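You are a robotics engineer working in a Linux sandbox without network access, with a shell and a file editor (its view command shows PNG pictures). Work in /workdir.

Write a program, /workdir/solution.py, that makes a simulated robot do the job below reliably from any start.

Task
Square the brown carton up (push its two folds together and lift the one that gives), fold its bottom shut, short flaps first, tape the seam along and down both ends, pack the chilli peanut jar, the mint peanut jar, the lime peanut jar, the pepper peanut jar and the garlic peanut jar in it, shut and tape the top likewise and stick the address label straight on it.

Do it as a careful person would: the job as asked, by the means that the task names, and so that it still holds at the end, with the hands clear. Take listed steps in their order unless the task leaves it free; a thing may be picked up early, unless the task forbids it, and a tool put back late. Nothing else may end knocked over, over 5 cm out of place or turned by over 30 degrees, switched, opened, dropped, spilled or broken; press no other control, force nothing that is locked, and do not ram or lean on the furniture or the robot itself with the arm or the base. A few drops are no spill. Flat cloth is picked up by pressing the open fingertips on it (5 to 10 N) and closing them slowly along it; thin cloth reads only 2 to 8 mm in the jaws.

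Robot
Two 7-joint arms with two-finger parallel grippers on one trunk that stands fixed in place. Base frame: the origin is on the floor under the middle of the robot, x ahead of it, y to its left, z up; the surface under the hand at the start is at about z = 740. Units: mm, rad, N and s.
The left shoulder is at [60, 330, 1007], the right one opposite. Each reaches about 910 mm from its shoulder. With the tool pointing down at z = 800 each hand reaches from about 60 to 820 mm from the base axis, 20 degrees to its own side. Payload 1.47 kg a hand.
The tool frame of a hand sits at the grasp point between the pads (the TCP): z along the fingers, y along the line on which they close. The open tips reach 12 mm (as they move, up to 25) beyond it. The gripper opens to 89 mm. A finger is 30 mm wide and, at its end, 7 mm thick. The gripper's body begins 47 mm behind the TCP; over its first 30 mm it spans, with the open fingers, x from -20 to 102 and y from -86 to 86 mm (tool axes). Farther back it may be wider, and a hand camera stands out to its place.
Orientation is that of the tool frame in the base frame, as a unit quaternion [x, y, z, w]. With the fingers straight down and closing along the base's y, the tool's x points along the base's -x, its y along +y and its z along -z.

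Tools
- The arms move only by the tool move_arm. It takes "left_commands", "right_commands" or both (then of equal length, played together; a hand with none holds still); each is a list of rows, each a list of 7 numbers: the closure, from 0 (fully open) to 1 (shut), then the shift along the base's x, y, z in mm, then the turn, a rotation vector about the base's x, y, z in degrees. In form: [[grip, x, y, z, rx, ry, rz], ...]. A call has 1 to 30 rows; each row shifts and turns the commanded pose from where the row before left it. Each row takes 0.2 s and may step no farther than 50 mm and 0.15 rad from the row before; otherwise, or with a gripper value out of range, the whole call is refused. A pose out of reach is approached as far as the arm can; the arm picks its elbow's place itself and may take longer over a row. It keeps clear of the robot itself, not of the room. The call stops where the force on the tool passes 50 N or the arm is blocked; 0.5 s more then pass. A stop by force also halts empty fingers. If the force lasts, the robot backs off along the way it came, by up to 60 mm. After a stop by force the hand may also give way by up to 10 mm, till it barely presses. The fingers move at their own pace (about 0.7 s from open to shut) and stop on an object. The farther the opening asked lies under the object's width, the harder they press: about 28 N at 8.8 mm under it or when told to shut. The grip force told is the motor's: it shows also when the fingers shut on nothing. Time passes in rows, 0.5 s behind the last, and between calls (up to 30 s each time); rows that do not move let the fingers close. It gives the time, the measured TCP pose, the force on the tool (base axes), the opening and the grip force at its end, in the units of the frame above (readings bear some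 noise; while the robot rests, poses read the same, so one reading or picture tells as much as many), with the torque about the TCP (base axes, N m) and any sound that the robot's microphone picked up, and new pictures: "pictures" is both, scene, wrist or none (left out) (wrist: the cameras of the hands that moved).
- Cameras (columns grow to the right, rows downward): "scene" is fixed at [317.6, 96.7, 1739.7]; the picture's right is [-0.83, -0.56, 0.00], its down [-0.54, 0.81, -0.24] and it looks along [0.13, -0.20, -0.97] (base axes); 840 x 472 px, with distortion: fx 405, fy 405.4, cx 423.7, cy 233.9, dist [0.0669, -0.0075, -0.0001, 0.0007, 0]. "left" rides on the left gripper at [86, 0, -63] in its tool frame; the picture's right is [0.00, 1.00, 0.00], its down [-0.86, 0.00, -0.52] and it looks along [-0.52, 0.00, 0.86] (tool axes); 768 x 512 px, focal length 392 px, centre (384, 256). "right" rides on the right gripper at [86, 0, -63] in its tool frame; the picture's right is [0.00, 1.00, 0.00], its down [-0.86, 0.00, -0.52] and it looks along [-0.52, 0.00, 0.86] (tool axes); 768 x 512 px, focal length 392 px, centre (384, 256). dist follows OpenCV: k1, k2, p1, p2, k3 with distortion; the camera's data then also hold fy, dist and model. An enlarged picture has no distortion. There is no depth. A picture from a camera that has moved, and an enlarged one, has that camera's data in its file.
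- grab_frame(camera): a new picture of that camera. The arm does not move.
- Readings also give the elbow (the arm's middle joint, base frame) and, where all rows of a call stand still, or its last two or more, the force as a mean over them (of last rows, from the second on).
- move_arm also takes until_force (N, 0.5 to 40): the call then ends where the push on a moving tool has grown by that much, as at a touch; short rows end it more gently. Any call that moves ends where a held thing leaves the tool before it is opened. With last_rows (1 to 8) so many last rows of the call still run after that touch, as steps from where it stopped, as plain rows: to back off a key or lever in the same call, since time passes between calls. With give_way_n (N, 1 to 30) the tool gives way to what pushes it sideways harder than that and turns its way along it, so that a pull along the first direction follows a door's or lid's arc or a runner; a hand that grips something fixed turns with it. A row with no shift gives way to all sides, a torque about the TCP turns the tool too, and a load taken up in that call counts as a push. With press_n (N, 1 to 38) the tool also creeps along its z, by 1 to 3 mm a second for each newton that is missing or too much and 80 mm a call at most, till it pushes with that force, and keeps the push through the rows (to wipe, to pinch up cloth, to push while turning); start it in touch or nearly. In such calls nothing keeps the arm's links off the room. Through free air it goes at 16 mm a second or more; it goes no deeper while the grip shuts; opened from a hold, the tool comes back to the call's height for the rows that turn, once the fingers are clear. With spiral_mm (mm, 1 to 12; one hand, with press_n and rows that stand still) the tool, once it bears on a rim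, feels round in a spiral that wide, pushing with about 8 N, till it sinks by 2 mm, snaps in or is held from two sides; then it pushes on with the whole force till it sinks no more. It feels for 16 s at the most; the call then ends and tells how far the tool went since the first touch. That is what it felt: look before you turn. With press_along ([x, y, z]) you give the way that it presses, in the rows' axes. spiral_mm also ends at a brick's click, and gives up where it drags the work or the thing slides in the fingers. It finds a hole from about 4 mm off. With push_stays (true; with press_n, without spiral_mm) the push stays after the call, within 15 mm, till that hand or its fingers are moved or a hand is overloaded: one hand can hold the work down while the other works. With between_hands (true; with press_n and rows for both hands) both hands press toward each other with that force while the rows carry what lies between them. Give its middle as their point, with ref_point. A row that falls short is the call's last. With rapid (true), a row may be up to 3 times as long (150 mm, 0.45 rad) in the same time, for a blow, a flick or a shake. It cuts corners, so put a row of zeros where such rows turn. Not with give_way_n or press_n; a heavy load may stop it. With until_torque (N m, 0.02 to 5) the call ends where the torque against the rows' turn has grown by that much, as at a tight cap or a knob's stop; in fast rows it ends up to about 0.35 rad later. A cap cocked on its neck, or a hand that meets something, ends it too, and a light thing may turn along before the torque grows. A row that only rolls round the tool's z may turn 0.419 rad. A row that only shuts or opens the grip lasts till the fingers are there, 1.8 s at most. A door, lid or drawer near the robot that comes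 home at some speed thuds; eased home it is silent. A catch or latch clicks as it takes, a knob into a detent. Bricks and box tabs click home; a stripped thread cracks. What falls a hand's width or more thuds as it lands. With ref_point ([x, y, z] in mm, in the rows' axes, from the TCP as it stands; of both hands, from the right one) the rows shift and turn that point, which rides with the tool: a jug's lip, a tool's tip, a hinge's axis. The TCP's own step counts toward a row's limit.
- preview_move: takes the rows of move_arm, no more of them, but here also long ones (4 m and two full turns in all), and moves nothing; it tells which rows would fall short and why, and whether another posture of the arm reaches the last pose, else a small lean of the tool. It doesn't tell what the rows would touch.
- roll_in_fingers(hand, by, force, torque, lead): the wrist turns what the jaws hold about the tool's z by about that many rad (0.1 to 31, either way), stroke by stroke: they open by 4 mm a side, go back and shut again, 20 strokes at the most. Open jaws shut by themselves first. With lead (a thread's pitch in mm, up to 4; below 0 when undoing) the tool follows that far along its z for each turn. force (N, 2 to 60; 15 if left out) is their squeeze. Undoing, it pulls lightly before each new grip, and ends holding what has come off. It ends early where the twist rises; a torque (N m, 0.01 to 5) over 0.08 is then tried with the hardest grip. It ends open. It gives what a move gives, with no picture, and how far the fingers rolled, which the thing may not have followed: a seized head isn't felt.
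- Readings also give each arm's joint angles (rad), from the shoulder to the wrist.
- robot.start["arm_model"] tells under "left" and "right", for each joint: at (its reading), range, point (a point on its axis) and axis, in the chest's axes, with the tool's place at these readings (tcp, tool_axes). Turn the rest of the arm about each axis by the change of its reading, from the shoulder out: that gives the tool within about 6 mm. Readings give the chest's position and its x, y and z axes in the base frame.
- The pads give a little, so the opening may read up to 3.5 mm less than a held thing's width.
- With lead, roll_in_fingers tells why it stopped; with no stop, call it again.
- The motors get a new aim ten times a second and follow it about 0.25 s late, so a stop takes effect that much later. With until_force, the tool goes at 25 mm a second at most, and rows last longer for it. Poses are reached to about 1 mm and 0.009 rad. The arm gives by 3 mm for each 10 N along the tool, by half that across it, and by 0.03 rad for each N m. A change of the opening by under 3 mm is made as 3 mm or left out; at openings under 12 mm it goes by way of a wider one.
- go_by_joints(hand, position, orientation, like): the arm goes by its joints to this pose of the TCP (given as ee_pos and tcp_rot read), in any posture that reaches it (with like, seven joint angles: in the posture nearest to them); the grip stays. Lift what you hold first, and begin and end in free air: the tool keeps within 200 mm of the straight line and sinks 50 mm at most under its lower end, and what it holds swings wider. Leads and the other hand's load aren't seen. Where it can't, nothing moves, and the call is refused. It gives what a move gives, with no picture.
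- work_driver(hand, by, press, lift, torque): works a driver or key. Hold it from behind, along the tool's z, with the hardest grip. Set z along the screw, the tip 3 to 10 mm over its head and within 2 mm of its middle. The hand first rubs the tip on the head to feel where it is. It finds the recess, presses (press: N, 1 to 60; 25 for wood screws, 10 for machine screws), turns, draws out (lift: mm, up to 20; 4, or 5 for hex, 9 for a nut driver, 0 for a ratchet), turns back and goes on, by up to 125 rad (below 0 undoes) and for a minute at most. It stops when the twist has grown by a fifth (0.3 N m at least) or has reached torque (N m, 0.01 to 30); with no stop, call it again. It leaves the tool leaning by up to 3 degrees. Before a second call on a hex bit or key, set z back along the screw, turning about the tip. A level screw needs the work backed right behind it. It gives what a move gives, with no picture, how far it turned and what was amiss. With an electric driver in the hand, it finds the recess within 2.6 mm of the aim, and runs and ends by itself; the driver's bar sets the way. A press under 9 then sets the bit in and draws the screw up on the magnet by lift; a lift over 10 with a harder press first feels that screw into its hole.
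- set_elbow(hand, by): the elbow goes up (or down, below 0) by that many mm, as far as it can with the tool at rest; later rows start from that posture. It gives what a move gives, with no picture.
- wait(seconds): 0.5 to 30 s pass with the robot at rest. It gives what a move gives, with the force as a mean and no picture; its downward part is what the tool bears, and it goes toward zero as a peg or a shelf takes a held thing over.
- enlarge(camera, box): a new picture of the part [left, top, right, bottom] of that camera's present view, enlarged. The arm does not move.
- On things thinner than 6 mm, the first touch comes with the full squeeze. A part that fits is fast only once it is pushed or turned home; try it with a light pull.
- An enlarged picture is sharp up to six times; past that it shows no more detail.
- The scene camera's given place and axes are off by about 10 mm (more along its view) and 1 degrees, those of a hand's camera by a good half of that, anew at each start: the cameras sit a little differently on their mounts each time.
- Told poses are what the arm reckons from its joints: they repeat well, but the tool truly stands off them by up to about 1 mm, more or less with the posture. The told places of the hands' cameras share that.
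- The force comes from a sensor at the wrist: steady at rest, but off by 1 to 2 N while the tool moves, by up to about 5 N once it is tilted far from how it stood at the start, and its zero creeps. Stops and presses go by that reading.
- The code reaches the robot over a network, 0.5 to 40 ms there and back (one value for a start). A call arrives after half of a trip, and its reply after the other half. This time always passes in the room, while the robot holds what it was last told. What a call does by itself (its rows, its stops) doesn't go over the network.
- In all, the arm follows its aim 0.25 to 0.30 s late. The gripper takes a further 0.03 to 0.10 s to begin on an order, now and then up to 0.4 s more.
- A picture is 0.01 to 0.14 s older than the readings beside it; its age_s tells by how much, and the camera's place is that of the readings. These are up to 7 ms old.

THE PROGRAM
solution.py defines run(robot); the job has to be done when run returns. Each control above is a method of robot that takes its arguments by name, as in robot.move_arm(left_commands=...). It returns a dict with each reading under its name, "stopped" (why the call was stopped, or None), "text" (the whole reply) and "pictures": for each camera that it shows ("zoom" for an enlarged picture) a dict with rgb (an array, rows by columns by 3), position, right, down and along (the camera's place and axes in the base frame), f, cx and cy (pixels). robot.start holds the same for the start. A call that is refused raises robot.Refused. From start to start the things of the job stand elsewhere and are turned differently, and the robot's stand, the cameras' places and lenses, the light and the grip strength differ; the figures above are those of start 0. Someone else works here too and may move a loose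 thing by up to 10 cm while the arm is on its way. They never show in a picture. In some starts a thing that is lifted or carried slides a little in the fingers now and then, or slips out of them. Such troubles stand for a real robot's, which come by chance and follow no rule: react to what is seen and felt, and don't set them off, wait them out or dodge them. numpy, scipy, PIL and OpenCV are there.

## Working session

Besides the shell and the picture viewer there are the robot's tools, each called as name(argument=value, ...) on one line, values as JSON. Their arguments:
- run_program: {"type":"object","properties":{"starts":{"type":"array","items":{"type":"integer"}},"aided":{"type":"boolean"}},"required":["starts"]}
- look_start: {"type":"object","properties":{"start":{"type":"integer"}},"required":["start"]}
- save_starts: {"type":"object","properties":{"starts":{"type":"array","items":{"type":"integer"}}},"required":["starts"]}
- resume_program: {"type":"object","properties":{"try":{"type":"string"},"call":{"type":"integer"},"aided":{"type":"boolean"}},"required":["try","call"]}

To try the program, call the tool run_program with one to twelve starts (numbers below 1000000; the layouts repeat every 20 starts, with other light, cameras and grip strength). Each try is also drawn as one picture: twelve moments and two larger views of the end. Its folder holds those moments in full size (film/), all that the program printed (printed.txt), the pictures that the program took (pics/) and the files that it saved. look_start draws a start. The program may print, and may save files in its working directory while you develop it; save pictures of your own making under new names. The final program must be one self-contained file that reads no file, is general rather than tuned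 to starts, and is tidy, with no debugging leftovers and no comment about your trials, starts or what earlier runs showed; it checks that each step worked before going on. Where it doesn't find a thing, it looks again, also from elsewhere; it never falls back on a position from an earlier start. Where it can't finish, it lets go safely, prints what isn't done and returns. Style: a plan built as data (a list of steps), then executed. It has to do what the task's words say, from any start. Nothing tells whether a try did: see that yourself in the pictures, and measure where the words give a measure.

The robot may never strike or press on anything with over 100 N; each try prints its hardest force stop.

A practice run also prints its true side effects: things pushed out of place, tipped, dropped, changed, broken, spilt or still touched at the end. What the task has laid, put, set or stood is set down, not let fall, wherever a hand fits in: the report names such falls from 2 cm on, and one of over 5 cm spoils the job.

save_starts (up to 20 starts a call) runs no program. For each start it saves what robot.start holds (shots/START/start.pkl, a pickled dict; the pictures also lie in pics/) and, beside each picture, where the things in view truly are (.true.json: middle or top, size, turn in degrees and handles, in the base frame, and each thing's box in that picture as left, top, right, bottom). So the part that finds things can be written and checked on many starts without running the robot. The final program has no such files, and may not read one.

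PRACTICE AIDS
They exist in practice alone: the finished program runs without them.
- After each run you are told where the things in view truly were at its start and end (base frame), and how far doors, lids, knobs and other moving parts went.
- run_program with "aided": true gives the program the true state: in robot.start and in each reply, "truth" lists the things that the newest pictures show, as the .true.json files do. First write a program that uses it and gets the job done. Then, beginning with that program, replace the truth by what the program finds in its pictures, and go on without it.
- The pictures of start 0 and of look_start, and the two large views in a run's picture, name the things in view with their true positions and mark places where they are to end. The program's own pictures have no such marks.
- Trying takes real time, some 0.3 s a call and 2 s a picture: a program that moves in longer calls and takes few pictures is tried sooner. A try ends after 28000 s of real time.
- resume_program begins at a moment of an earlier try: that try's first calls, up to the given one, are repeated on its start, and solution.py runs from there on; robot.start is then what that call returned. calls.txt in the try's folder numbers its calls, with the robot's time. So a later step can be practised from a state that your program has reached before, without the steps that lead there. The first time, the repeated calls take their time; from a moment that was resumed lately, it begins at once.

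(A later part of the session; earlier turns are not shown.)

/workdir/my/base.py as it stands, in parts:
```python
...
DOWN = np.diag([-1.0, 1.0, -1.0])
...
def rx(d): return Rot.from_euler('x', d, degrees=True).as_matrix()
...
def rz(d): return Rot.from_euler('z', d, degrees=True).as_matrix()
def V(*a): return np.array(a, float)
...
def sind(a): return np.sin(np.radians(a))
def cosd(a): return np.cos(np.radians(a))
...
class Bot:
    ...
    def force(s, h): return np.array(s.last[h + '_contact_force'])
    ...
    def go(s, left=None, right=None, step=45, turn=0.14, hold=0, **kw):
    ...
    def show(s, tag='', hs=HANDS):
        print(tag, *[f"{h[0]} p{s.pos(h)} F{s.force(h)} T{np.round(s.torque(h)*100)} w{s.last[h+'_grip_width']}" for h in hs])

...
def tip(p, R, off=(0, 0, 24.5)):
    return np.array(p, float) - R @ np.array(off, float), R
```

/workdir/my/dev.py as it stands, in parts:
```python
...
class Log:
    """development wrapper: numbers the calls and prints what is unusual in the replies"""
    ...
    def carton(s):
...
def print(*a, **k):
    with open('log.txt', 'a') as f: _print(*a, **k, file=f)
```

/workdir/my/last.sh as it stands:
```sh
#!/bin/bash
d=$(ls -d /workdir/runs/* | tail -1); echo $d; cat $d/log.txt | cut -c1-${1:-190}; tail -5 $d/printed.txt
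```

```bash
/workdir/my/last.sh
```

```text
/workdir/runs/009_start15
 l p[465.1   5.6 768.8] F[ 0.3  0.  -0.5] T[1. 4. 1.] w0.0 r p[ 475.  -455.9  765.8] F[-0.1 -0.2 -0.1] T[ 3. -2.  0.] w0.0
 l p[466.2  -3.6 769.5] F[-2.3  9.9  6.1] T[14. 13. -1.] w0.0 r p[ 474.6 -445.7  766.7] F[ 0.1 -9.3 -0.3] T[-18.  -2.   0.] w0.0
10 l p[466.6  -4.7 769.6] F[-0.4  9.   4.7] T[15.  9.  0.] w0.0 r p[ 474.8 -445.9  790.6] F[ 0.  -6.2 -0.9] T[-13.   0.   0.] w0.0
20 l p[467.2 -11.2 769.7] F[ 0.  10.2  3.2] T[18.  7.  0.] w0.0 r p[ 474.4 -449.4  821.2] F[-0.1 -7.2  0.1] T[-14.  -3.   2.] w0.0
30 l p[468.2 -20.7 769.4] F[-0.8 14.9  5.2] T[32.  7. -2.] w0.0 r p[ 474.9 -453.8  849.8] F[  0.1 -10.7   1.4] T[-17.  -2.   1.] w0.0
40 l p[469.7 -31.8 768.9] F[-0.4 21.   4.6] T[42.  6. -3.] w0.0 r p[ 475.6 -459.5  877. ] F[  0.1 -16.3   3.4] T[-26.  -2.   2.] w0.0
50 l p[472.2 -44.4 767.6] F[-2.2 34.3  9.7] T[56.  5. -9.] w0.0 r p[ 476.4 -466.6  901.9] F[  0.1 -25.5   7.8] T[-30.  -2.   3.] w0.0
   [9 move_arm] stopped in row 6 (left hand): the force on the tool passed its limit at 52 N (the readings are from after the stop); the commanded pose is now the measured one
60 l p[475.2 -59.4 765.9] F[-0.2  2.2  0.3] T[-1.  7. -1.] w0.0 r p[ 477.  -476.6  922.9] F[-0.2 -3.   0.3] T[-2. -3.  1.] w0.0
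   [10 move_arm] stopped in row 6 (left hand): the force on the tool passed its limit at 60 N (the readings are from after the stop); the commanded pose is now the measured one
70 l p[481.2 -63.2 765. ] F[ 1.   0.7 -0.2] T[-9. 10. -1.] w0.0 r p[ 478.3 -476.7  929.7] F[ 0.2  0.6 -0.4] T[-4.  2.  0.] w0.0
80 l p[ 462.4 -129.4  768.3] F[-0.4 -0.1  0.6] T[ 3. -6.  2.] w0.0 r p[ 473.9 -430.4  935.5] F[-0.1 -0.2 -0.3] T[ 2. -3.  0.] w0.0
90 l p[ 462.6 -125.3  769.8] F[-0.7 -0.1  0.9] T[  5. -10.   5.] w0.0 r p[ 474.3 -397.5  938.1] F[-0.1  0.  -0.2] T[ 0. -2.  1.] w0.0
100 l p[ 463.  -121.3  770. ] F[-0.8 -0.5  1.3] T[ 15. -10.   7.] w0.0 r p[ 474.  -367.3  935.1] F[-0.2 -0.2 -0.2] T[ 3. -3. -1.] w0.0
110 l p[ 462.8 -115.5  769.8] F[-0.7 -0.3  1.9] T[21. -7.  7.] w0.0 r p[ 473.7 -339.1  926.6] F[-0.1 -0.1 -0.1] T[ 1. -2.  1.] w0.0
120 l p[ 462.6 -108.9  772.8] F[-1.  -0.7  1.7] T[ 25. -11.  11.] w0.0 r p[ 474.2 -312.3  913.1] F[ 0.   0.1 -0.1] T[-2. -1.  1.] w0.0
   carton [471.0, -266.0, 752.0] yaw -87.0 tilt 5 inside [424.0, -261.0, 847.0] yaw -87.0  Bb=0 Fb=1 Lb=-0 Bt=0 Ft=-0 Lt=0 Bw=165 Lw=15
115 l p[ 462.7 -108.9  772.7] F[-0.9 -0.7  1.6] T[ 23. -10.  10.] w0.0 r p[ 474.2 -325.5  920.9] F[-0.1  0.  -0.1] T[-1. -1.  0.] w0.0
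110 l p[ 462.7 -108.9  772.7] F[-0.8 -0.7  1.7] T[24. -9.  9.] w0.0 r p[ 473.8 -339.1  926.6] F[ 0.   0.2 -0.2] T[-3.  1.  0.] w0.0
105 l p[ 462.7 -109.   772.7] F[-0.9 -0.8  1.6] T[24. -9. 10.] w0.0 r p[ 474.1 -353.4  931.9] F[-0.1  0.1 -0.2] T[-2. -1. -1.] w0.0
100 l p[ 462.7 -109.   772.7] F[-0.9 -0.7  1.7] T[ 25. -10.  10.] w0.0 r p[ 474.2 -367.4  935.1] F[0.  0.3 0.2] T[-5.  0.  1.] w0.0
95 l p[ 462.7 -108.9  772.7] F[-0.9 -0.7  1.6] T[ 24. -10.  10.] w0.0 r p[ 473.9 -382.1  937.4] F[-0.1  0.2  0. ] T[-3. -2.  1.] w0.0
90 l p[ 462.7 -109.   772.7] F[-1.  -0.8  1.9] T[ 27. -10.  11.] w0.0 r p[ 474.5 -396.8  938.3] F[-0.1  0.1 -0.1] T[-2.  0.  0.] w0.0
85 l p[ 462.7 -109.   772.7] F[-1.  -0.7  1.8] T[ 25. -11.  11.] w0.0 r p[ 474.2 -413.5  937.4] F[ 0.   0.1 -0.1] T[-1.  0. -1.] w0.0
80 l p[ 462.7 -109.   772.7] F[-1.  -0.8  1.7] T[ 25. -10.  10.] w0.0 r p[ 473.9 -430.4  935.1] F[ 0.   0.1 -0.2] T[-2. -2.  0.] w0.0
75 l p[ 462.7 -109.   772.7] F[-0.8 -0.7  1.9] T[26. -9.  9.] w0.0 r p[ 474.3 -446.5  931.9] F[-0.1  0.1 -0.1] T[-1. -2.  0.] w0.0
   carton [471.0, -266.0, 752.0] yaw -87.0 tilt 5 inside [424.0, -261.0, 847.0] yaw -87.0  Bb=0 Lb=-0 Bt=0 Ft=-0 Lt=0 Bw=165 Lw=15 | gun [505.0, -535.0, 769.0] yaw 0.0 tilt 0 h [[411.0, -552
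   carton [471.0, -266.0, 752.0] yaw -87.0 tilt 5 inside [424.0, -261.0, 847.0] yaw -87.0  Bb=0 Lb=-0 Bt=0 Ft=-0 Lt=0 Bw=165 Lw=15 | gun [505.0, -535.0, 769.0] yaw 0.0 tilt 0 h [[411.0, -552
```

```bash
cd /workdir; cat my/base.py my/dev.py > solution.py; cat >> solution.py <<'E'
def run(robot):
    robot=Log(robot)
    b = Bot(robot)
    b.grip={'left':1,'right':1}
    RR=rz(-90)@DOWN
    def RL(g): return rx(90-g)@rz(270)@DOWN
    def Lp(y,z,g): return tip(V(465,y,z),RL(g),(-15,0,24.5))
    def Rp(y,z): return tip(V(475,y,z),RR,(15,0,24.5))
    b.go(left=[(V(465,60,1000),rz(120)@DOWN),Lp(-2,900,72),Lp(-2,741.5,72)], right=[(V(475,-448,950),RR),Rp(-440,900),Rp(-440,741.5)]); b.show()
    def A(th): return -10-min(140,200*(1-cosd(th)))
    def L(th,sq=5):
        g=np.interp(th,[0,35,70,110],[72,72,97,135]); h=np.interp(th,[0,70,100,120],[0,0,15,25])
        return Lp(A(th)+1-sq-h*cosd(th),741.5+np.interp(th,[20,60],[0,3])+h*sind(th),g)
    def C(th,rho):
        return Rp(A(th)-230-(190-rho)*cosd(th)-2+min(0,8*cosd(th)),743+(190-rho)*sind(th)-8)
    rho=9
    b.go(left=[L(2)],right=[C(2,rho)],step=3,hold=2); b.show()
    for th in range(10,121,10):
        b.go(left=[L(th-5),L(th)],right=[C(th-5,rho),C(th,rho)],step=10,hold=2)
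        f=b.force('right')@V(0,-cosd(th),sind(th)); rho+=0.6*(np.interp(th,[20,45,80],[8,4,0])-f); b.show(f'{th} {rho:.1f}')
        if th in (120,): robot.grab_frame(camera='scene'); robot.carton()
    l=b.cmd['left']
    for th in range(115,70,-5):
        b.go(right=[C(th,rho)],step=10,hold=2); b.show(th)
    b.go(right=[(b.cmd['right'][0]+V(0,-25,10),None)],left=[(l[0]+V(0,25,40),None)],pictures='scene'); robot.carton()
    robot.wait(seconds=20)
    b.go(right=[(None,None)],pictures='scene'); robot.carton()
E
```

```text
(no output)
```

run_program(starts=[15], aided=true)

```text
start 15: the program ran to its end; ended at 69 s after 28 calls; force stops 8, the hardest at 67 N; side effects: none; picture: runs/010_start15/film.png
truly, at the start (base frame, mm): brown carton middle [475.0, -125.0, 742.0], turned -90.0 degrees; chilli peanut jar middle [373.0, 166.0, 788.0], turned -99.0 degrees; brown carton inside top [430.0, -125.0, 838.0], turned -90.0 degrees; mint peanut jar middle [419.0, 74.0, 788.0], turned -90.0 degrees; lime peanut jar middle [465.0, 166.0, 788.0], turned -81.0 degrees; pepper peanut jar middle [511.0, 74.0, 788.0], turned -99.0 degrees; garlic peanut jar middle [557.0, 166.0, 788.0], turned -90.0 degrees; address label middle [669.0, 85.0, 815.0], turned -90.0 degrees; brown carton left bottom flap middle [380.0, -105.0, 749.0], turned to 0.0 degrees (shut 90.0, open 0.0); brown carton front bottom flap middle [376.0, -125.0, 742.0], turned to 0.0 degrees (shut 90.0, open 0.0); brown carton left wall middle [475.0, -105.0, 749.0], turned to 2.0 degrees (shut 90.0, open 0.0); jar board middle [465.0, 120.0, 745.0], turned -90.0 degrees; brown carton back bottom flap middle [376.0, -315.0, 752.0], turned to 0.0 degrees (shut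 90.0, open 0.0); brown carton back wall middle [475.0, -315.0, 752.0], turned to 178.0 degrees (shut 90.0, open 0.0); brown carton left top flap middle [570.0, -105.0, 749.0], turned to 0.0 degrees (shut 90.0, open 0.0); brown carton front top flap middle [574.0, -125.0, 742.0], turned to 0.0 degrees (shut 90.0, open 0.0)
truly, at the end (base frame, mm): brown carton middle [482.0, -185.0, 756.0], turned -90.0 degrees; chilli peanut jar middle [373.0, 166.0, 788.0], turned -99.0 degrees; brown carton inside top [436.0, -174.0, 851.0], turned -90.0 degrees; mint peanut jar middle [419.0, 74.0, 788.0], turned -90.0 degrees; lime peanut jar middle [465.0, 166.0, 788.0], turned -81.0 degrees; pepper peanut jar middle [511.0, 74.0, 788.0], turned -99.0 degrees; garlic peanut jar middle [557.0, 166.0, 788.0], turned -90.0 degrees; address label middle [669.0, 85.0, 815.0], turned -90.0 degrees; brown carton left wall middle [482.0, -164.0, 760.0], turned to 2.0 degrees (shut 90.0, open 0.0); brown carton left bottom flap middle [387.0, -165.0, 759.0], turned to -0.1 degrees (shut 90.0, open 0.0); brown carton left top flap middle [577.0, -163.0, 761.0], turned to 0.4 degrees (shut 90.0, open 0.0); brown carton front bottom flap middle [383.0, -186.0, 755.0], turned to 0.4 degrees (shut 90.0, open 0.0); brown carton front top flap middle [581.0, -184.0, 757.0], turned to -0.1 degrees (shut 90.0, open 0.0); jar board middle [465.0, 120.0, 745.0], turned -90.0 degrees; brown carton back wall middle [484.0, -372.0, 788.0], turned to 178.0 degrees (shut 90.0, open 0.0); red tape gun middle [505.0, -535.0, 769.0], turned 0.0 degrees
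truly, parts that move: brown carton left bottom flap turns from 90 (shut) to 0 (open) degrees: 0 at the start, -0.1 to 0 on the way, -0.1 at the end; brown carton front bottom flap turns from 90 (shut) to 0 (open) degrees: 0 at the start, 0 to 0.4 on the way, 0.4 at the end; brown carton left wall turns from 90 (shut) to 0 (open) degrees: 2 at the start, 2 to 2.8 on the way, 2 at the end; brown carton back bottom flap turns from 90 (shut) to 0 (open) degrees: 0 at the start, 0 to 0 on the way, 0 at the end; brown carton back wall turns from 90 (shut) to 0 (open) degrees: 178 at the start, 177.3 to 178 on the way, 178 at the end; brown carton left top flap turns from 90 (shut) to 0 (open) degrees: 0 at the start, 0 to 0.4 on the way, 0.4 at the end; brown carton front top flap turns from 90 (shut) to 0 (open) degrees: 0 at the start, -0.1 to 0 on the way, -0.1 at the end; brown carton back top flap turns from 90 (shut) to 0 (open) degrees: 0 at the start, 0 to 0 on the way, 0 at the end
```

```bash
/workdir/my/last.sh
```

```text
/workdir/runs/010_start15
 l p[464.9   4.9 768.3] F[ 0.3 -0.1 -0.6] T[3. 5. 1.] w0.0 r p[ 475.1 -456.   766.1] F[ 0.  -0.1 -0.1] T[1. 0. 0.] w0.0
 l p[466.4  -2.2 768.7] F[-0.5  7.8  3.2] T[12.  7.  1.] w0.0 r p[ 474.5 -444.8  766.1] F[ 0.1 -8.8 -0.2] T[-19.  -1.   0.] w0.0
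10 9.0 l p[466.5  -2.4 768.6] F[-1.5 11.1  4.6] T[24.  7. -3.] w0.0 r p[ 475.  -443.6  791.5] F[-0.1 -8.3 -0.6] T[-14.  -3.   1.] w0.0
20 7.2 l p[468.5  -8.8 768.8] F[-0.7 14.6  5.2] T[27.  5. -3.] w0.0 r p[ 474.8 -446.6  823. ] F[  0.1 -11.5   0.6] T[-23.  -3.   1.] w0.0
30 2.4 l p[469.3 -19.3 769. ] F[-0.1 20.   5.5] T[36. 12. -2.] w0.0 r p[ 475.2 -451.6  853.1] F[  0.  -15.2   2.3] T[-25.  -3.   2.] w0.0
40 -5.5 l p[470.9 -33.8 768.3] F[-0.8 25.3  6.1] T[44.  5. -6.] w0.0 r p[ 475.8 -459.2  884.6] F[  0.2 -19.6   4.7] T[-31.  -3.   3.] w0.0
50 -16.1 l p[471.8 -51.  767.1] F[-1.3 30.2  7.1] T[48.  5. -8.] w0.0 r p[ 476.2 -468.2  916.1] F[  0.1 -23.1   8. ] T[-30.   0.   3.] w0.0
60 -29.6 l p[473.8 -71.8 765.2] F[-2.4 38.8 10.2] T[ 56.  15. -12.] w0.0 r p[ 476.8 -477.2  947.6] F[  0.2 -27.8  12.7] T[-30.   0.   4.] w0.0
70 -35.8 l p[ 469.  -115.   765.6] F[-2.1 19.   5.6] T[62. -3. -2.] w0.0 r p[ 475.4 -469.9  971.8] F[  0.2 -11.    8.2] T[55.  9.  7.] w0.0
80 -51.9 l p[ 470.9 -119.4  768.5] F[-1.5 21.6  7.5] T[29. -2.  0.] w0.0 r p[ 476.9 -450.5  996.9] F[ -0.7 -24.2  22.9] T[129.  23.  24.] w0.0
   [12 move_arm] stopped in row 8 (right hand): the force on the tool passed its limit at 52 N (the readings are from after the stop); the commanded pose is now the measured one
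90 -53.4 l p[ 470.9 -119.2  770.4] F[-1.4  0.8  3. ] T[ 4. -8.  3.] w0.0 r p[ 479.3 -417.7 1025.8] F[-0.3 -2.9  2.5] T[17.  2.  3.] w0.0
   [13 move_arm] stopped in row 5 (right hand): the force on the tool passed its limit at 60 N (the readings are from after the stop); the commanded pose is now the measured one
100 -54.5 l p[ 471.5 -115.7  769.6] F[-1.2  0.6  2.4] T[  6. -10.   5.] w0.0 r p[ 481.6 -406.4 1033.4] F[ 0.3 -2.   2.2] T[6. 4. 3.] w0.0
   [14 move_arm] stopped in row 6 (right hand): the force on the tool passed its limit at 67 N (the readings are from after the stop); the commanded pose is now the measured one
110 -61.8 l p[ 472.8 -107.2  769. ] F[-4.7 10.4  7.4] T[11. -8. -4.] w0.0 r p[ 482.5 -384.4 1038.8] F[  0.5 -11.4  17.1] T[ 76.  78. -10.] w0.0
   [15 move_arm] stopped in row 6 (right hand): the force on the tool passed its limit at 62 N (the readings are from after the stop); the commanded pose is now the measured one
120 -62.7 l p[ 472.6 -109.4  768.8] F[-2.1  1.9  4.3] T[13. -6.  2.] w0.0 r p[ 485.9 -373.1 1049. ] F[-0.6 -2.2  3.1] T[13.  5. 12.] w0.0
   carton [484.0, -196.0, 836.0] yaw -88.0 tilt 56 inside [437.0, -117.0, 890.0] yaw -88.0  Bb=0 Lb=0 Rb=-0 Bt=0 Lt=0 Rt=-0 Bw=178 Lw=2
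   [17 move_arm] stopped in row 5 (right hand): the force on the tool passed its limit at 62 N (the readings are from after the stop); the commanded pose is now the measured one
115 l p[ 472.9 -107.4  768.6] F[-2.2  1.8  4. ] T[ 12. -11.   7.] w0.0 r p[ 486.2 -361.3 1053.9] F[-0.4 -1.6  2.4] T[ 6.  5. 11.] w0.0
   [18 move_arm] stopped in row 5 (right hand): the force on the tool passed its limit at 65 N (the readings are from after the stop); the commanded pose is now the measured one
110 l p[ 473.3 -105.4  768.7] F[-2.2  1.8  3.4] T[11. -7.  3.] w0.0 r p[ 486.6 -354.4 1057. ] F[ 0.  -1.7  2.5] T[ 7. 12. 12.] w0.0
   [19 move_arm] stopped in row 5 (right hand): the force on the tool passed its limit at 60 N (the readings are from after the stop); the commanded pose is now the measured one
105 l p[ 473.9 -104.2  768.9] F[-0.6  1.4  2.4] T[14. -9.  8.] w0.0 r p[ 486.6 -357.6 1055. ] F[ 0.3 -2.5  3.9] T[15. 15. 10.] w0.0
   [20 move_arm] stopped in row 6 (right hand): the force on the tool passed its limit at 62 N (the readings are from after the stop); the commanded pose is now the measured one
100 l p[ 473.5 -100.7  768.8] F[-1.   2.8  3.4] T[16. -5.  5.] w0.0 r p[ 482.9 -369.2 1045.1] F[-0.5 -1.8  0.6] T[10. -3.  5.] w0.0
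95 l p[473.8 -98.4 768.5] F[-2.   7.5  4.2] T[19. -9.  4.] w0.0 r p[ 478.5 -388.2 1030.5] F[  1.  -24.2  31.5] T[168. 129.  48.] w0.0
90 l p[473.8 -98.9 768.4] F[-1.6  6.5  4. ] T[21. -6.  4.] w0.0 r p[ 477.  -403.3 1020.3] F[  0.3 -12.5  14.3] T[83. 72. 17.] w0.0
85 l p[ 473.4 -102.   769. ] F[-1.   0.1  2.7] T[ 15. -11.   9.] w0.0 r p[ 475.3 -419.5 1011. ] F[ 0.1 -0.6 -0.5] T[3. 2. 0.] w0.0
80 l p[ 473.6 -101.9  768.6] F[-1.  -0.2  1.7] T[ 18. -10.   8.] w0.0 r p[ 475.7 -441.1 1008.6] F[ 0.  -0.3 -0.4] T[-2.  0. -1.] w0.0
75 l p[ 473.6 -101.9  768.5] F[-1.  -0.5  1.5] T[ 18. -11.   9.] w0.0 r p[ 475.8 -462.5 1003.7] F[ 0.  -0.4 -0.3] T[-3.  1.  0.] w0.0
   carton [482.0, -185.0, 756.0] yaw -90.0 tilt 7 inside [436.0, -174.0, 851.0] yaw -90.0  Fb=0 Lb=-0 Ft=-0 Lt=0 Bw=178 Lw=2 | gun [505.0, -535.0, 769.0] yaw 0.0 tilt 0 h [[411.0, -552.0, 76
   carton [482.0, -185.0, 756.0] yaw -90.0 tilt 7 inside [436.0, -174.0, 851.0] yaw -90.0  Fb=0 Lb=-0 Ft=-0 Lt=0 Bw=178 Lw=2 | gun [505.0, -535.0, 769.0] yaw 0.0 tilt 0 h [[411.0, -552.0, 76
```

```bash
cd /workdir; python3 - <<'E'
s=open('solution.py').read()
a=s.index("    rho=9\n"); b=s.index("    l=b.cmd['left']")
s=s[:a]+'''    rho=9
    b.go(left=[L(2)],right=[C(2,rho)],step=3,hold=2); b.show()
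    for k in range(3):
        rho+=0.9*(19+b.force('right')[1]); b.go(right=[C(2,rho)],step=3,hold=2); b.show(rho)
    last=2
    for th in [6,12,20]+list(range(30,121,10)):
        m=(th+last)/2; last=th
        b.go(left=[L(m),L(th)],right=[C(m,rho),C(th,rho)],step=10,hold=2)
        f=b.force('right')@V(0,-cosd(th),sind(th)); rho+=0.7*(np.interp(th,[6,12,20,45,80],[18,13,8,4,0])-f); b.show(f'{th} {rho:.1f}')
        if f>22: return
        if th in (120,): robot.grab_frame(camera='scene'); robot.carton()
'''+s[b:]
open('solution.py','w').write(s)
E
```

```text
(no output)
```

run_program(starts=[15], aided=true)

```text
start 15: the program ran to its end; ended at 27 s after 13 calls; force stops 0; side effects: carton right is still touched; carton left is still touched; picture: runs/011_start15/film.png
truly, at the start (base frame, mm): brown carton middle [475.0, -125.0, 742.0], turned -90.0 degrees; chilli peanut jar middle [373.0, 166.0, 788.0], turned -99.0 degrees; brown carton inside top [430.0, -125.0, 838.0], turned -90.0 degrees; mint peanut jar middle [419.0, 74.0, 788.0], turned -90.0 degrees; lime peanut jar middle [465.0, 166.0, 788.0], turned -81.0 degrees; pepper peanut jar middle [511.0, 74.0, 788.0], turned -99.0 degrees; garlic peanut jar middle [557.0, 166.0, 788.0], turned -90.0 degrees; address label middle [669.0, 85.0, 815.0], turned -90.0 degrees; brown carton left bottom flap middle [380.0, -105.0, 749.0], turned to 0.0 degrees (shut 90.0, open 0.0); brown carton front bottom flap middle [376.0, -125.0, 742.0], turned to 0.0 degrees (shut 90.0, open 0.0); brown carton left wall middle [475.0, -105.0, 749.0], turned to 2.0 degrees (shut 90.0, open 0.0); jar board middle [465.0, 120.0, 745.0], turned -90.0 degrees; brown carton back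 bottom flap middle [376.0, -315.0, 752.0], turned to 0.0 degrees (shut 90.0, open 0.0); brown carton back wall middle [475.0, -315.0, 752.0], turned to 178.0 degrees (shut 90.0, open 0.0); brown carton left top flap middle [570.0, -105.0, 749.0], turned to 0.0 degrees (shut 90.0, open 0.0); brown carton front top flap middle [574.0, -125.0, 742.0], turned to 0.0 degrees (shut 90.0, open 0.0)
truly, at the end (base frame, mm): brown carton middle [481.0, -192.0, 792.0], turned -91.0 degrees; chilli peanut jar middle [373.0, 166.0, 788.0], turned -99.0 degrees; brown carton inside top [437.0, -149.0, 879.0], turned -91.0 degrees; mint peanut jar middle [419.0, 74.0, 788.0], turned -90.0 degrees; lime peanut jar middle [465.0, 166.0, 788.0], turned -81.0 degrees; pepper peanut jar middle [511.0, 74.0, 788.0], turned -99.0 degrees; garlic peanut jar middle [557.0, 166.0, 788.0], turned -90.0 degrees; address label middle [669.0, 85.0, 815.0], turned -90.0 degrees; brown carton left wall middle [481.0, -171.0, 790.0], turned to 2.3 degrees (shut 90.0, open 0.0); brown carton left bottom flap middle [387.0, -170.0, 790.0], turned to 0.0 degrees (shut 90.0, open 0.0); brown carton back wall middle [479.0, -358.0, 886.0], turned to 177.7 degrees (shut 90.0, open 0.0); brown carton left top flap middle [576.0, -172.0, 790.0], turned to 0.0 degrees (shut 90.0, open 0.0); brown carton front bottom flap middle [382.0, -191.0, 792.0], turned to 0.0 degrees (shut 90.0, open 0.0); brown carton front top flap middle [580.0, -194.0, 792.0], turned to -0.0 degrees (shut 90.0, open 0.0); brown carton back bottom flap middle [380.0, -357.0, 886.0], turned to 0.0 degrees (shut 90.0, open 0.0); brown carton back top flap middle [578.0, -359.0, 886.0], turned to 0.0 degrees (shut 90.0, open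 0.0)
truly, parts that move: brown carton left bottom flap turns from 90 (shut) to 0 (open) degrees: 0 at the start, 0 to 0 on the way, 0 at the end; brown carton front bottom flap turns from 90 (shut) to 0 (open) degrees: 0 at the start, 0 to 0 on the way, 0 at the end; brown carton left wall turns from 90 (shut) to 0 (open) degrees: 2 at the start, 2 to 2.3 on the way, 2.3 at the end; brown carton back bottom flap turns from 90 (shut) to 0 (open) degrees: 0 at the start, 0 to 0 on the way, 0 at the end; brown carton back wall turns from 90 (shut) to 0 (open) degrees: 178 at the start, 177.7 to 178 on the way, 177.7 at the end; brown carton left top flap turns from 90 (shut) to 0 (open) degrees: 0 at the start, 0 to 0 on the way, 0 at the end; brown carton front top flap turns from 90 (shut) to 0 (open) degrees: 0 at the start, 0 to 0 on the way, -0 at the end; brown carton back top flap turns from 90 (shut) to 0 (open) degrees: 0 at the start, 0 to 0 on the way, 0 at the end
```

```bash
/workdir/my/last.sh
```

```text
/workdir/runs/011_start15
 l p[465.1   5.6 768.8] F[ 0.3  0.  -0.5] T[1. 4. 1.] w0.0 r p[ 475.  -455.9  765.8] F[-0.1 -0.2 -0.1] T[ 3. -2.  0.] w0.0
 l p[466.1  -2.6 769.5] F[-1.8  8.3  5.1] T[11.  8. -1.] w0.0 r p[ 474.9 -444.8  766.4] F[ 0.1 -9.8 -0.3] T[-23.   0.   1.] w0.0
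17.28 l p[467.4   1.3 769.5] F[-0.2 13.4  4.8] T[24.  7.  0.] w0.0 r p[ 474.6 -440.4  766.5] F[  0.2 -15.9  -0.3] T[-29.  -5.   1.] w0.0
20.07 l p[467.7   2.7 769.5] F[-0.6 14.9  5.6] T[31.  7.  0.] w0.0 r p[ 474.9 -439.3  766.3] F[  0.2 -18.5  -0.2] T[-29.   3.   1.] w0.0
20.52 l p[467.7   2.9 769.5] F[-0.7 15.3  5.8] T[30.  3. -2.] w0.0 r p[ 474.5 -439.1  766.3] F[  0.2 -18.8  -0.3] T[-32.   4.   1.] w0.0
6 20.7 l p[467.8   3.  769.5] F[-1.4 16.7  6.6] T[34.  6. -3.] w0.0 r p[ 475.  -438.4  778.6] F[ -0.1 -17.9  -0.3] T[-31.  -2.   1.] w0.0
12 18.7 l p[467.9   3.  769.4] F[-2.9 21.3  8.8] T[41. 14. -4.] w0.0 r p[ 474.7 -437.3  795.8] F[  0.3 -16.2   0.1] T[-30.  -1.   2.] w0.0
20 12.2 l p[470.   -3.9 769.2] F[-0.4 22.7  7.9] T[45.  8. -3.] w0.0 r p[ 475.  -441.3  820. ] F[  0.  -17.8   1.4] T[-31.  -2.   4.] w0.0
30 4.7 l p[470.4 -17.2 769.4] F[ 0.2 23.8  8.1] T[43.  8. -2.] w0.0 r p[ 475.6 -449.1  851.9] F[  0.1 -18.1   3. ] T[-28.  -1.   3.] w0.0
40 -5.6 l p[471.2 -33.  768.9] F[-0.8 27.3  7.1] T[54.  5. -5.] w0.0 r p[ 475.5 -458.5  883. ] F[  0.2 -21.    5.2] T[-30.  -4.   3.] w0.0
50 -18.3 l p[471.8 -51.8 767.5] F[-1.4 30.8  8.4] T[49. 11. -6.] w0.0 r p[ 476.1 -468.6  916. ] F[  0.1 -23.6   8.4] T[-33.   1.   3.] w0.0
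60 -33.5 l p[473.4 -73.3 765.5] F[-2.2 38.  10.1] T[ 55.  10. -10.] w0.0 r p[ 476.5 -477.7  949.3] F[  0.2 -26.8  12.2] T[-29.   0.   3.] w0.0
```

```bash
cd /workdir; cat my/base.py my/dev.py > solution.py; cat >> solution.py <<'E'
def run(robot):
    robot=Log(robot)
    b = Bot(robot)
    b.grip={'left':1,'right':1}
    RR=rz(-90)@DOWN
    def RL(g): return rx(90-g)@rz(180)@DOWN
    def Lp(y,z,g): return tip(V(465,y,z),RL(g),(0,6.5,24.5))
    def Rp(y,z): return tip(V(475,y,z),RR,(15,0,24.5))
    b.go(left=[(V(465,60,1000),rz(120)@DOWN),Lp(-6,900,93),Lp(-6,741.5,93)], right=[(V(475,-448,950),RR),Rp(-440,900),Rp(-440,741.5)]); b.show()
    def A(th): return -10-min(150,210*(1-cosd(th)))
    def L(th,sq=8):
        g=np.interp(th,[0,50,100],[93,93,138])
        return Lp(A(th)+1-sq,741.5+(g-93)*0.25,g)
    def C(th,rho):
        return Rp(A(th)-230-(190-rho)*cosd(th)-2+min(0,8*cosd(th)),743+(190-rho)*sind(th)-8)
    rho=9
    b.go(left=[L(2)],right=[C(2,rho)],step=3,hold=2); b.show()
    for k in range(2):
        rho+=0.9*(16+b.force('right')[1]); b.go(right=[C(2,rho)],step=3,hold=2); b.show(rho)
    last=2
    for th in [6,12,20]+list(range(30,111,10)):
        m=(th+last)/2; last=th
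        b.go(left=[L(m),L(th)],right=[C(m,rho),C(th,rho)],step=10,hold=2)
        f=b.force('right')@V(0,-cosd(th),sind(th)); rho+=0.7*(np.interp(th,[6,12,20,45,80],[15,12,8,5,3])-f); b.show(f'{th} {rho:.1f}')
        if f>20: return
        if th in (110,): robot.grab_frame(camera='scene'); robot.carton()
    l=b.cmd['left']
    for th in range(105,60,-5):
        b.go(right=[C(th,rho)],step=10,hold=2); b.show(th)
        if abs(b.force('right')[1])<0.3: break
    b.go(right=[(b.cmd['right'][0]+V(0,-35,5),None)],left=[(l[0]+V(0,25,40),None)],pictures='scene'); robot.carton()
    robot.wait(seconds=20)
    b.go(right=[(None,None)],pictures='scene'); robot.carton()
E
```

```text
(no output)
```

run_program(starts=[15], aided=true)

```text
start 15: the program ran to its end; ended at 22 s after 10 calls; force stops 0; side effects: carton is still touched; carton right is still touched; carton left is still touched; picture: runs/012_start15/film.png
truly, at the start (base frame, mm): brown carton middle [475.0, -125.0, 742.0], turned -90.0 degrees; chilli peanut jar middle [373.0, 166.0, 788.0], turned -99.0 degrees; brown carton inside top [430.0, -125.0, 838.0], turned -90.0 degrees; mint peanut jar middle [419.0, 74.0, 788.0], turned -90.0 degrees; lime peanut jar middle [465.0, 166.0, 788.0], turned -81.0 degrees; pepper peanut jar middle [511.0, 74.0, 788.0], turned -99.0 degrees; garlic peanut jar middle [557.0, 166.0, 788.0], turned -90.0 degrees; address label middle [669.0, 85.0, 815.0], turned -90.0 degrees; brown carton left bottom flap middle [380.0, -105.0, 749.0], turned to 0.0 degrees (shut 90.0, open 0.0); brown carton front bottom flap middle [376.0, -125.0, 742.0], turned to 0.0 degrees (shut 90.0, open 0.0); brown carton left wall middle [475.0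, -105.0, 749.0], turned to 2.0 degrees (shut 90.0, open 0.0); jar board middle [465.0, 120.0, 745.0], turned -90.0 degrees; brown carton back bottom flap middle [376.0, -315.0, 752.0], turned to 0.0 degrees (shut 90.0, open 0.0); brown carton back wall middle [475.0, -315.0, 752.0], turned to 178.0 degrees (shut 90.0, open 0.0); brown carton left top flap middle [570.0, -105.0, 749.0], turned to 0.0 degrees (shut 90.0, open 0.0); brown carton front top flap middle [574.0, -125.0, 742.0], turned to 0.0 degrees (shut 90.0, open 0.0)
truly, at the end (base frame, mm): brown carton middle [480.0, -177.0, 783.0], turned -91.0 degrees; chilli peanut jar middle [373.0, 166.0, 788.0], turned -99.0 degrees; brown carton inside top [436.0, -141.0, 873.0], turned -91.0 degrees; mint peanut jar middle [419.0, 74.0, 788.0], turned -90.0 degrees; lime peanut jar middle [465.0, 166.0, 788.0], turned -81.0 degrees; pepper peanut jar middle [511.0, 74.0, 788.0], turned -99.0 degrees; garlic peanut jar middle [557.0, 166.0, 788.0], turned -90.0 degrees; address label middle [669.0, 85.0, 815.0], turned -90.0 degrees; brown carton left wall middle [481.0, -155.0, 783.0], turned to 2.1 degrees (shut 90.0, open 0.0); brown carton left bottom flap middle [386.0, -154.0, 783.0], turned to 0.0 degrees (shut 90.0, open 0.0); brown carton back wall middle [478.0, -350.0, 862.0], turned to 178.0 degrees (shut 90.0, open 0.0); brown carton left top flap middle [576.0, -157.0, 783.0], turned to 0.0 degrees (shut 90.0, open 0.0); brown carton front bottom flap middle [382.0, -175.0, 783.0], turned to 0.0 degrees (shut 90.0, open 0.0); brown carton front top flap middle [579.0, -178.0, 783.0], turned to 0.0 degrees (shut 90.0, open 0.0); brown carton back bottom flap middle [379.0, -348.0, 862.0], turned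 to 0.0 degrees (shut 90.0, open 0.0); brown carton back top flap middle [576.0, -352.0, 862.0], turned to 0.0 degrees (shut 90.0, open 0.0)
truly, parts that move: brown carton left bottom flap turns from 90 (shut) to 0 (open) degrees: 0 at the start, 0 to 0 on the way, 0 at the end; brown carton front bottom flap turns from 90 (shut) to 0 (open) degrees: 0 at the start, 0 to 0 on the way, 0 at the end; brown carton left wall turns from 90 (shut) to 0 (open) degrees: 2 at the start, 2 to 2.2 on the way, 2.1 at the end; brown carton back bottom flap turns from 90 (shut) to 0 (open) degrees: 0 at the start, 0 to 0 on the way, 0 at the end; brown carton back wall turns from 90 (shut) to 0 (open) degrees: 178 at the start, 177.9 to 178 on the way, 178 at the end; brown carton left top flap turns from 90 (shut) to 0 (open) degrees: 0 at the start, 0 to 0 on the way, 0 at the end; brown carton front top flap turns from 90 (shut) to 0 (open) degrees: 0 at the start, 0 to 0 on the way, 0 at the end; brown carton back top flap turns from 90 (shut) to 0 (open) degrees: 0 at the start, 0 to 0 on the way, 0 at the end
```

```bash
/workdir/my/last.sh
```

```text
/workdir/runs/012_start15
 l p[466.2   1.  766.2] F[-0.3  0.   0.1] T[ 0. -4.  0.] w0.0 r p[ 474.5 -455.   765.4] F[-0.1 -0.1 -0.2] T[0. 0. 1.] w0.0
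 l p[466.4  -4.1 766.1] F[-1.7  9.4  3.7] T[16.  1. -5.] w0.0 r p[ 474.6 -445.   765.7] F[  0.1 -10.8  -0.4] T[-18.  -5.   0.] w0.0
13.68 l p[467.1  -1.7 766.2] F[-1.3 12.7  4.3] T[22.  0. -5.] w0.0 r p[ 474.9 -442.5  765.5] F[  0.2 -14.3  -0.3] T[-22.  -1.   1.] w0.0
15.209999999999999 l p[467.2  -1.6 766.2] F[-1.6 12.8  4.6] T[24. -7. -6.] w0.0 r p[ 475.1 -442.3  765.5] F[  0.1 -15.8  -0.2] T[-23.  -6.   1.] w0.0
6 15.5 l p[467.3  -1.5 766.2] F[-1.8 14.9  5.4] T[28. -5. -8.] w0.0 r p[ 474.9 -441.9  777.9] F[  0.4 -14.7  -0.6] T[-24.  -3.  -1.] w0.0
12 14.0 l p[467.9  -2.8 765.9] F[-3.3 19.4  7.2] T[37. -1. -8.] w0.0 r p[ 474.9 -441.6  795.9] F[  0.3 -14.5   0.1] T[-27.  -4.   2.] w0.0
20 8.5 l p[469.4  -8.9 765.6] F[-1.2 21.8  7.8] T[ 36.   2. -12.] w0.0 r p[ 475.4 -445.2  820.7] F[  0.4 -16.4   1.3] T[-29.  -4.   2.] w0.0
30 1.9 l p[469.5 -22.6 765.6] F[-2.  24.   7.3] T[ 39.  -2. -14.] w0.0 r p[ 475.2 -453.2  852. ] F[  0.5 -17.2   2.5] T[-29.  -2.   2.] w0.0
40 -7.1 l p[470.7 -39.6 765.6] F[-2.  29.1  9.7] T[ 40.  -1. -18.] w0.0 r p[ 476.  -462.5  883.5] F[  0.3 -20.2   4.8] T[-28.  -6.   3.] w0.0
50 -18.3 l p[473.1 -62.  766.3] F[-3.5 35.5 13.6] T[ 46.   5. -21.] w0.0 r p[ 475.4 -473.4  916. ] F[  0.7 -22.9   7.7] T[-30.   2.   3.] w0.0
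```

```bash
cd /workdir; cat my/base.py my/dev.py > solution.py; cat >> solution.py <<'E'
def run(robot):
    robot=Log(robot)
    b = Bot(robot)
    b.grip={'left':1,'right':1}
    b.go(left=[(V(465,0,950),rz(90)@DOWN)], right=[(V(475,-448,950),rz(-90)@DOWN),(V(475,-448,900),rz(-180)@DOWN)])
    def test(name,RL,oL,zl,RR,oR,zr,Fs):
        robot.grab_frame(camera='scene'); T=robot.truth
        A=T['brown carton left wall']['centre'][1]+95; C=A-420
        L=lambda y,z: tip(V(465,y,z),RL,oL); R=lambda y,z: tip(V(475,y,z),RR,oR)
        b.go(left=[L(A+3,880),L(A+3,zl)],right=[R(C-5,880),R(C-5,zr)])
        s=3; res=[]
        for F in Fs:
            for k in range(3):
                b.go(left=[L(A-s-2,zl)],right=[R(C+s-2,zr)],step=3,hold=1); f=-b.force('right')[1]
                if k<2: s+=0.5*(F-f)
            b.go(right=[R(C+s-1,zr+24)],step=6,hold=1,pictures='scene')
            a=robot.truth['brown carton left wall']['now']; res.append((round(f,1),round(-b.force('right')[1],1),a))
            b.go(right=[R(C+s-2,zr)],step=6)
            if a>7: break
        print(name,[tuple(float(x) for x in r) for r in res])
        b.go(left=[L(A+3,zl),L(A+3,880)],right=[R(C-5,zr),R(C-5,880)],step=20)
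    back=rz(-180)@DOWN
    test('side/back',rz(90)@DOWN,(15,0,24.5),741.5,back,(0,-6.5,24.5),741.5,(5,8,11,15,20))
    test('side/back+12',rz(90)@DOWN,(15,0,24.5),741.5,rx(-12)@back,(0,-6.5,24.5),743,(5,8,11,15,20))
    test('back93/back',rx(-3)@rz(180)@DOWN,(0,6.5,24.5),741.5,back,(0,-6.5,24.5),741.5,(5,8,11,15,20))
    test('back93/back+12',rx(-3)@rz(180)@DOWN,(0,6.5,24.5),741.5,rx(-12)@back,(0,-6.5,24.5),743,(5,8,11,15,20))
    test('side72/back+12',rx(18)@rz(270)@DOWN,(-15,0,24.5),741.5,rx(-12)@back,(0,-6.5,24.5),743,(5,8,11,15,20))
E
```

```text
(no output)
```

run_program(starts=[15], aided=true)

```text
start 15: the program ran to its end; ended at 158 s after 116 calls; force stops 1, the hardest at 50 N; side effects: none; picture: runs/013_start15/film.png
truly, at the start (base frame, mm): brown carton middle [475.0, -125.0, 742.0], turned -90.0 degrees; chilli peanut jar middle [373.0, 166.0, 788.0], turned -99.0 degrees; brown carton inside top [430.0, -125.0, 838.0], turned -90.0 degrees; mint peanut jar middle [419.0, 74.0, 788.0], turned -90.0 degrees; lime peanut jar middle [465.0, 166.0, 788.0], turned -81.0 degrees; pepper peanut jar middle [511.0, 74.0, 788.0], turned -99.0 degrees; garlic peanut jar middle [557.0, 166.0, 788.0], turned -90.0 degrees; address label middle [669.0, 85.0, 815.0], turned -90.0 degrees; brown carton left bottom flap middle [380.0, -105.0, 749.0], turned to 0.0 degrees (shut 90.0, open 0.0); brown carton front bottom flap middle [376.0, -125.0, 742.0], turned to 0.0 degrees (shut 90.0, open 0.0); brown carton left wall middle [475.0, -105.0, 749.0], turned to 2.0 degrees (shut 90.0, open 0.0); jar board middle [465.0, 120.0, 745.0], turned -90.0 degrees; brown carton back bottom flap middle [376.0, -315.0, 752.0], turned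 to 0.0 degrees (shut 90.0, open 0.0); brown carton back wall middle [475.0, -315.0, 752.0], turned to 178.0 degrees (shut 90.0, open 0.0); brown carton left top flap middle [570.0, -105.0, 749.0], turned to 0.0 degrees (shut 90.0, open 0.0); brown carton front top flap middle [574.0, -125.0, 742.0], turned to 0.0 degrees (shut 90.0, open 0.0)
truly, at the end (base frame, mm): brown carton middle [475.0, -133.0, 742.0], turned -90.0 degrees; chilli peanut jar middle [373.0, 166.0, 788.0], turned -99.0 degrees; brown carton inside top [431.0, -132.0, 838.0], turned -90.0 degrees; mint peanut jar middle [419.0, 74.0, 788.0], turned -90.0 degrees; lime peanut jar middle [465.0, 166.0, 788.0], turned -81.0 degrees; pepper peanut jar middle [511.0, 74.0, 788.0], turned -99.0 degrees; garlic peanut jar middle [557.0, 166.0, 788.0], turned -90.0 degrees; address label middle [669.0, 85.0, 815.0], turned -90.0 degrees; red tape gun middle [505.0, -535.0, 769.0], turned 0.0 degrees; brown carton left wall middle [475.0, -112.0, 749.0], turned to 2.0 degrees (shut 90.0, open 0.0); brown carton back wall middle [474.0, -322.0, 752.0], turned to 178.0 degrees (shut 90.0, open 0.0); jar board middle [465.0, 120.0, 745.0], turned -90.0 degrees; brown carton left bottom flap middle [380.0, -112.0, 749.0], turned to 0.0 degrees (shut 90.0, open 0.0); brown carton back top flap middle [572.0, -323.0, 752.0], turned to 0.0 degrees (shut 90.0, open 0.0); brown carton left top flap middle [570.0, -113.0, 749.0], turned to 0.0 degrees (shut 90.0, open 0.0); brown carton back bottom flap middle [375.0, -322.0, 752.0], turned to 0.0 degrees (shut 90.0, open 0.0)
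truly, parts that move: brown carton left bottom flap turns from 90 (shut) to 0 (open) degrees: 0 at the start, 0 to 0 on the way, 0 at the end; brown carton front bottom flap turns from 90 (shut) to 0 (open) degrees: 0 at the start, 0 to 0 on the way, 0 at the end; brown carton left wall turns from 90 (shut) to 0 (open) degrees: 2 at the start, 2 to 8.7 on the way, 2 at the end; brown carton back bottom flap turns from 90 (shut) to 0 (open) degrees: 0 at the start, 0 to 0 on the way, 0 at the end; brown carton back wall turns from 90 (shut) to 0 (open) degrees: 178 at the start, 171.3 to 178 on the way, 178 at the end; brown carton left top flap turns from 90 (shut) to 0 (open) degrees: 0 at the start, 0 to 0 on the way, 0 at the end; brown carton front top flap turns from 90 (shut) to 0 (open) degrees: 0 at the start, 0 to 0 on the way, 0 at the end; brown carton back top flap turns from 90 (shut) to 0 (open) degrees: 0 at the start, 0 to 0 on the way, 0 at the end
```

```bash
/workdir/my/last.sh
```

```text
/workdir/runs/013_start15
side/back [(4.5, 4.3, 2.0), (7.1, 7.3, 2.0), (11.7, 11.4, 2.0), (15.8, 15.2, 8.5)]
side/back+12 [(4.6, 6.0, 2.0), (7.9, 8.5, 2.0), (11.2, 10.9, 8.7)]
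   [44 move_arm] stopped in row 16 (left hand): the force on the tool passed its limit at 50 N (the readings are from after the stop); the commanded pose is now the measured one
back93/back [(4.7, 5.0, 2.0), (8.5, 9.1, 2.0), (10.4, 11.6, 2.0), (13.7, 16.2, 2.0), (20.1, 21.5, 2.0)]
back93/back+12 [(4.5, 5.2, 2.0), (8.2, 7.4, 2.0), (11.3, 11.2, 2.0), (14.4, 14.5, 7.5)]
side72/back+12 [(5.2, 4.8, 2.0), (7.1, 7.1, 2.0), (10.3, 9.8, 2.0), (15.0, 13.9, 7.9)]
```

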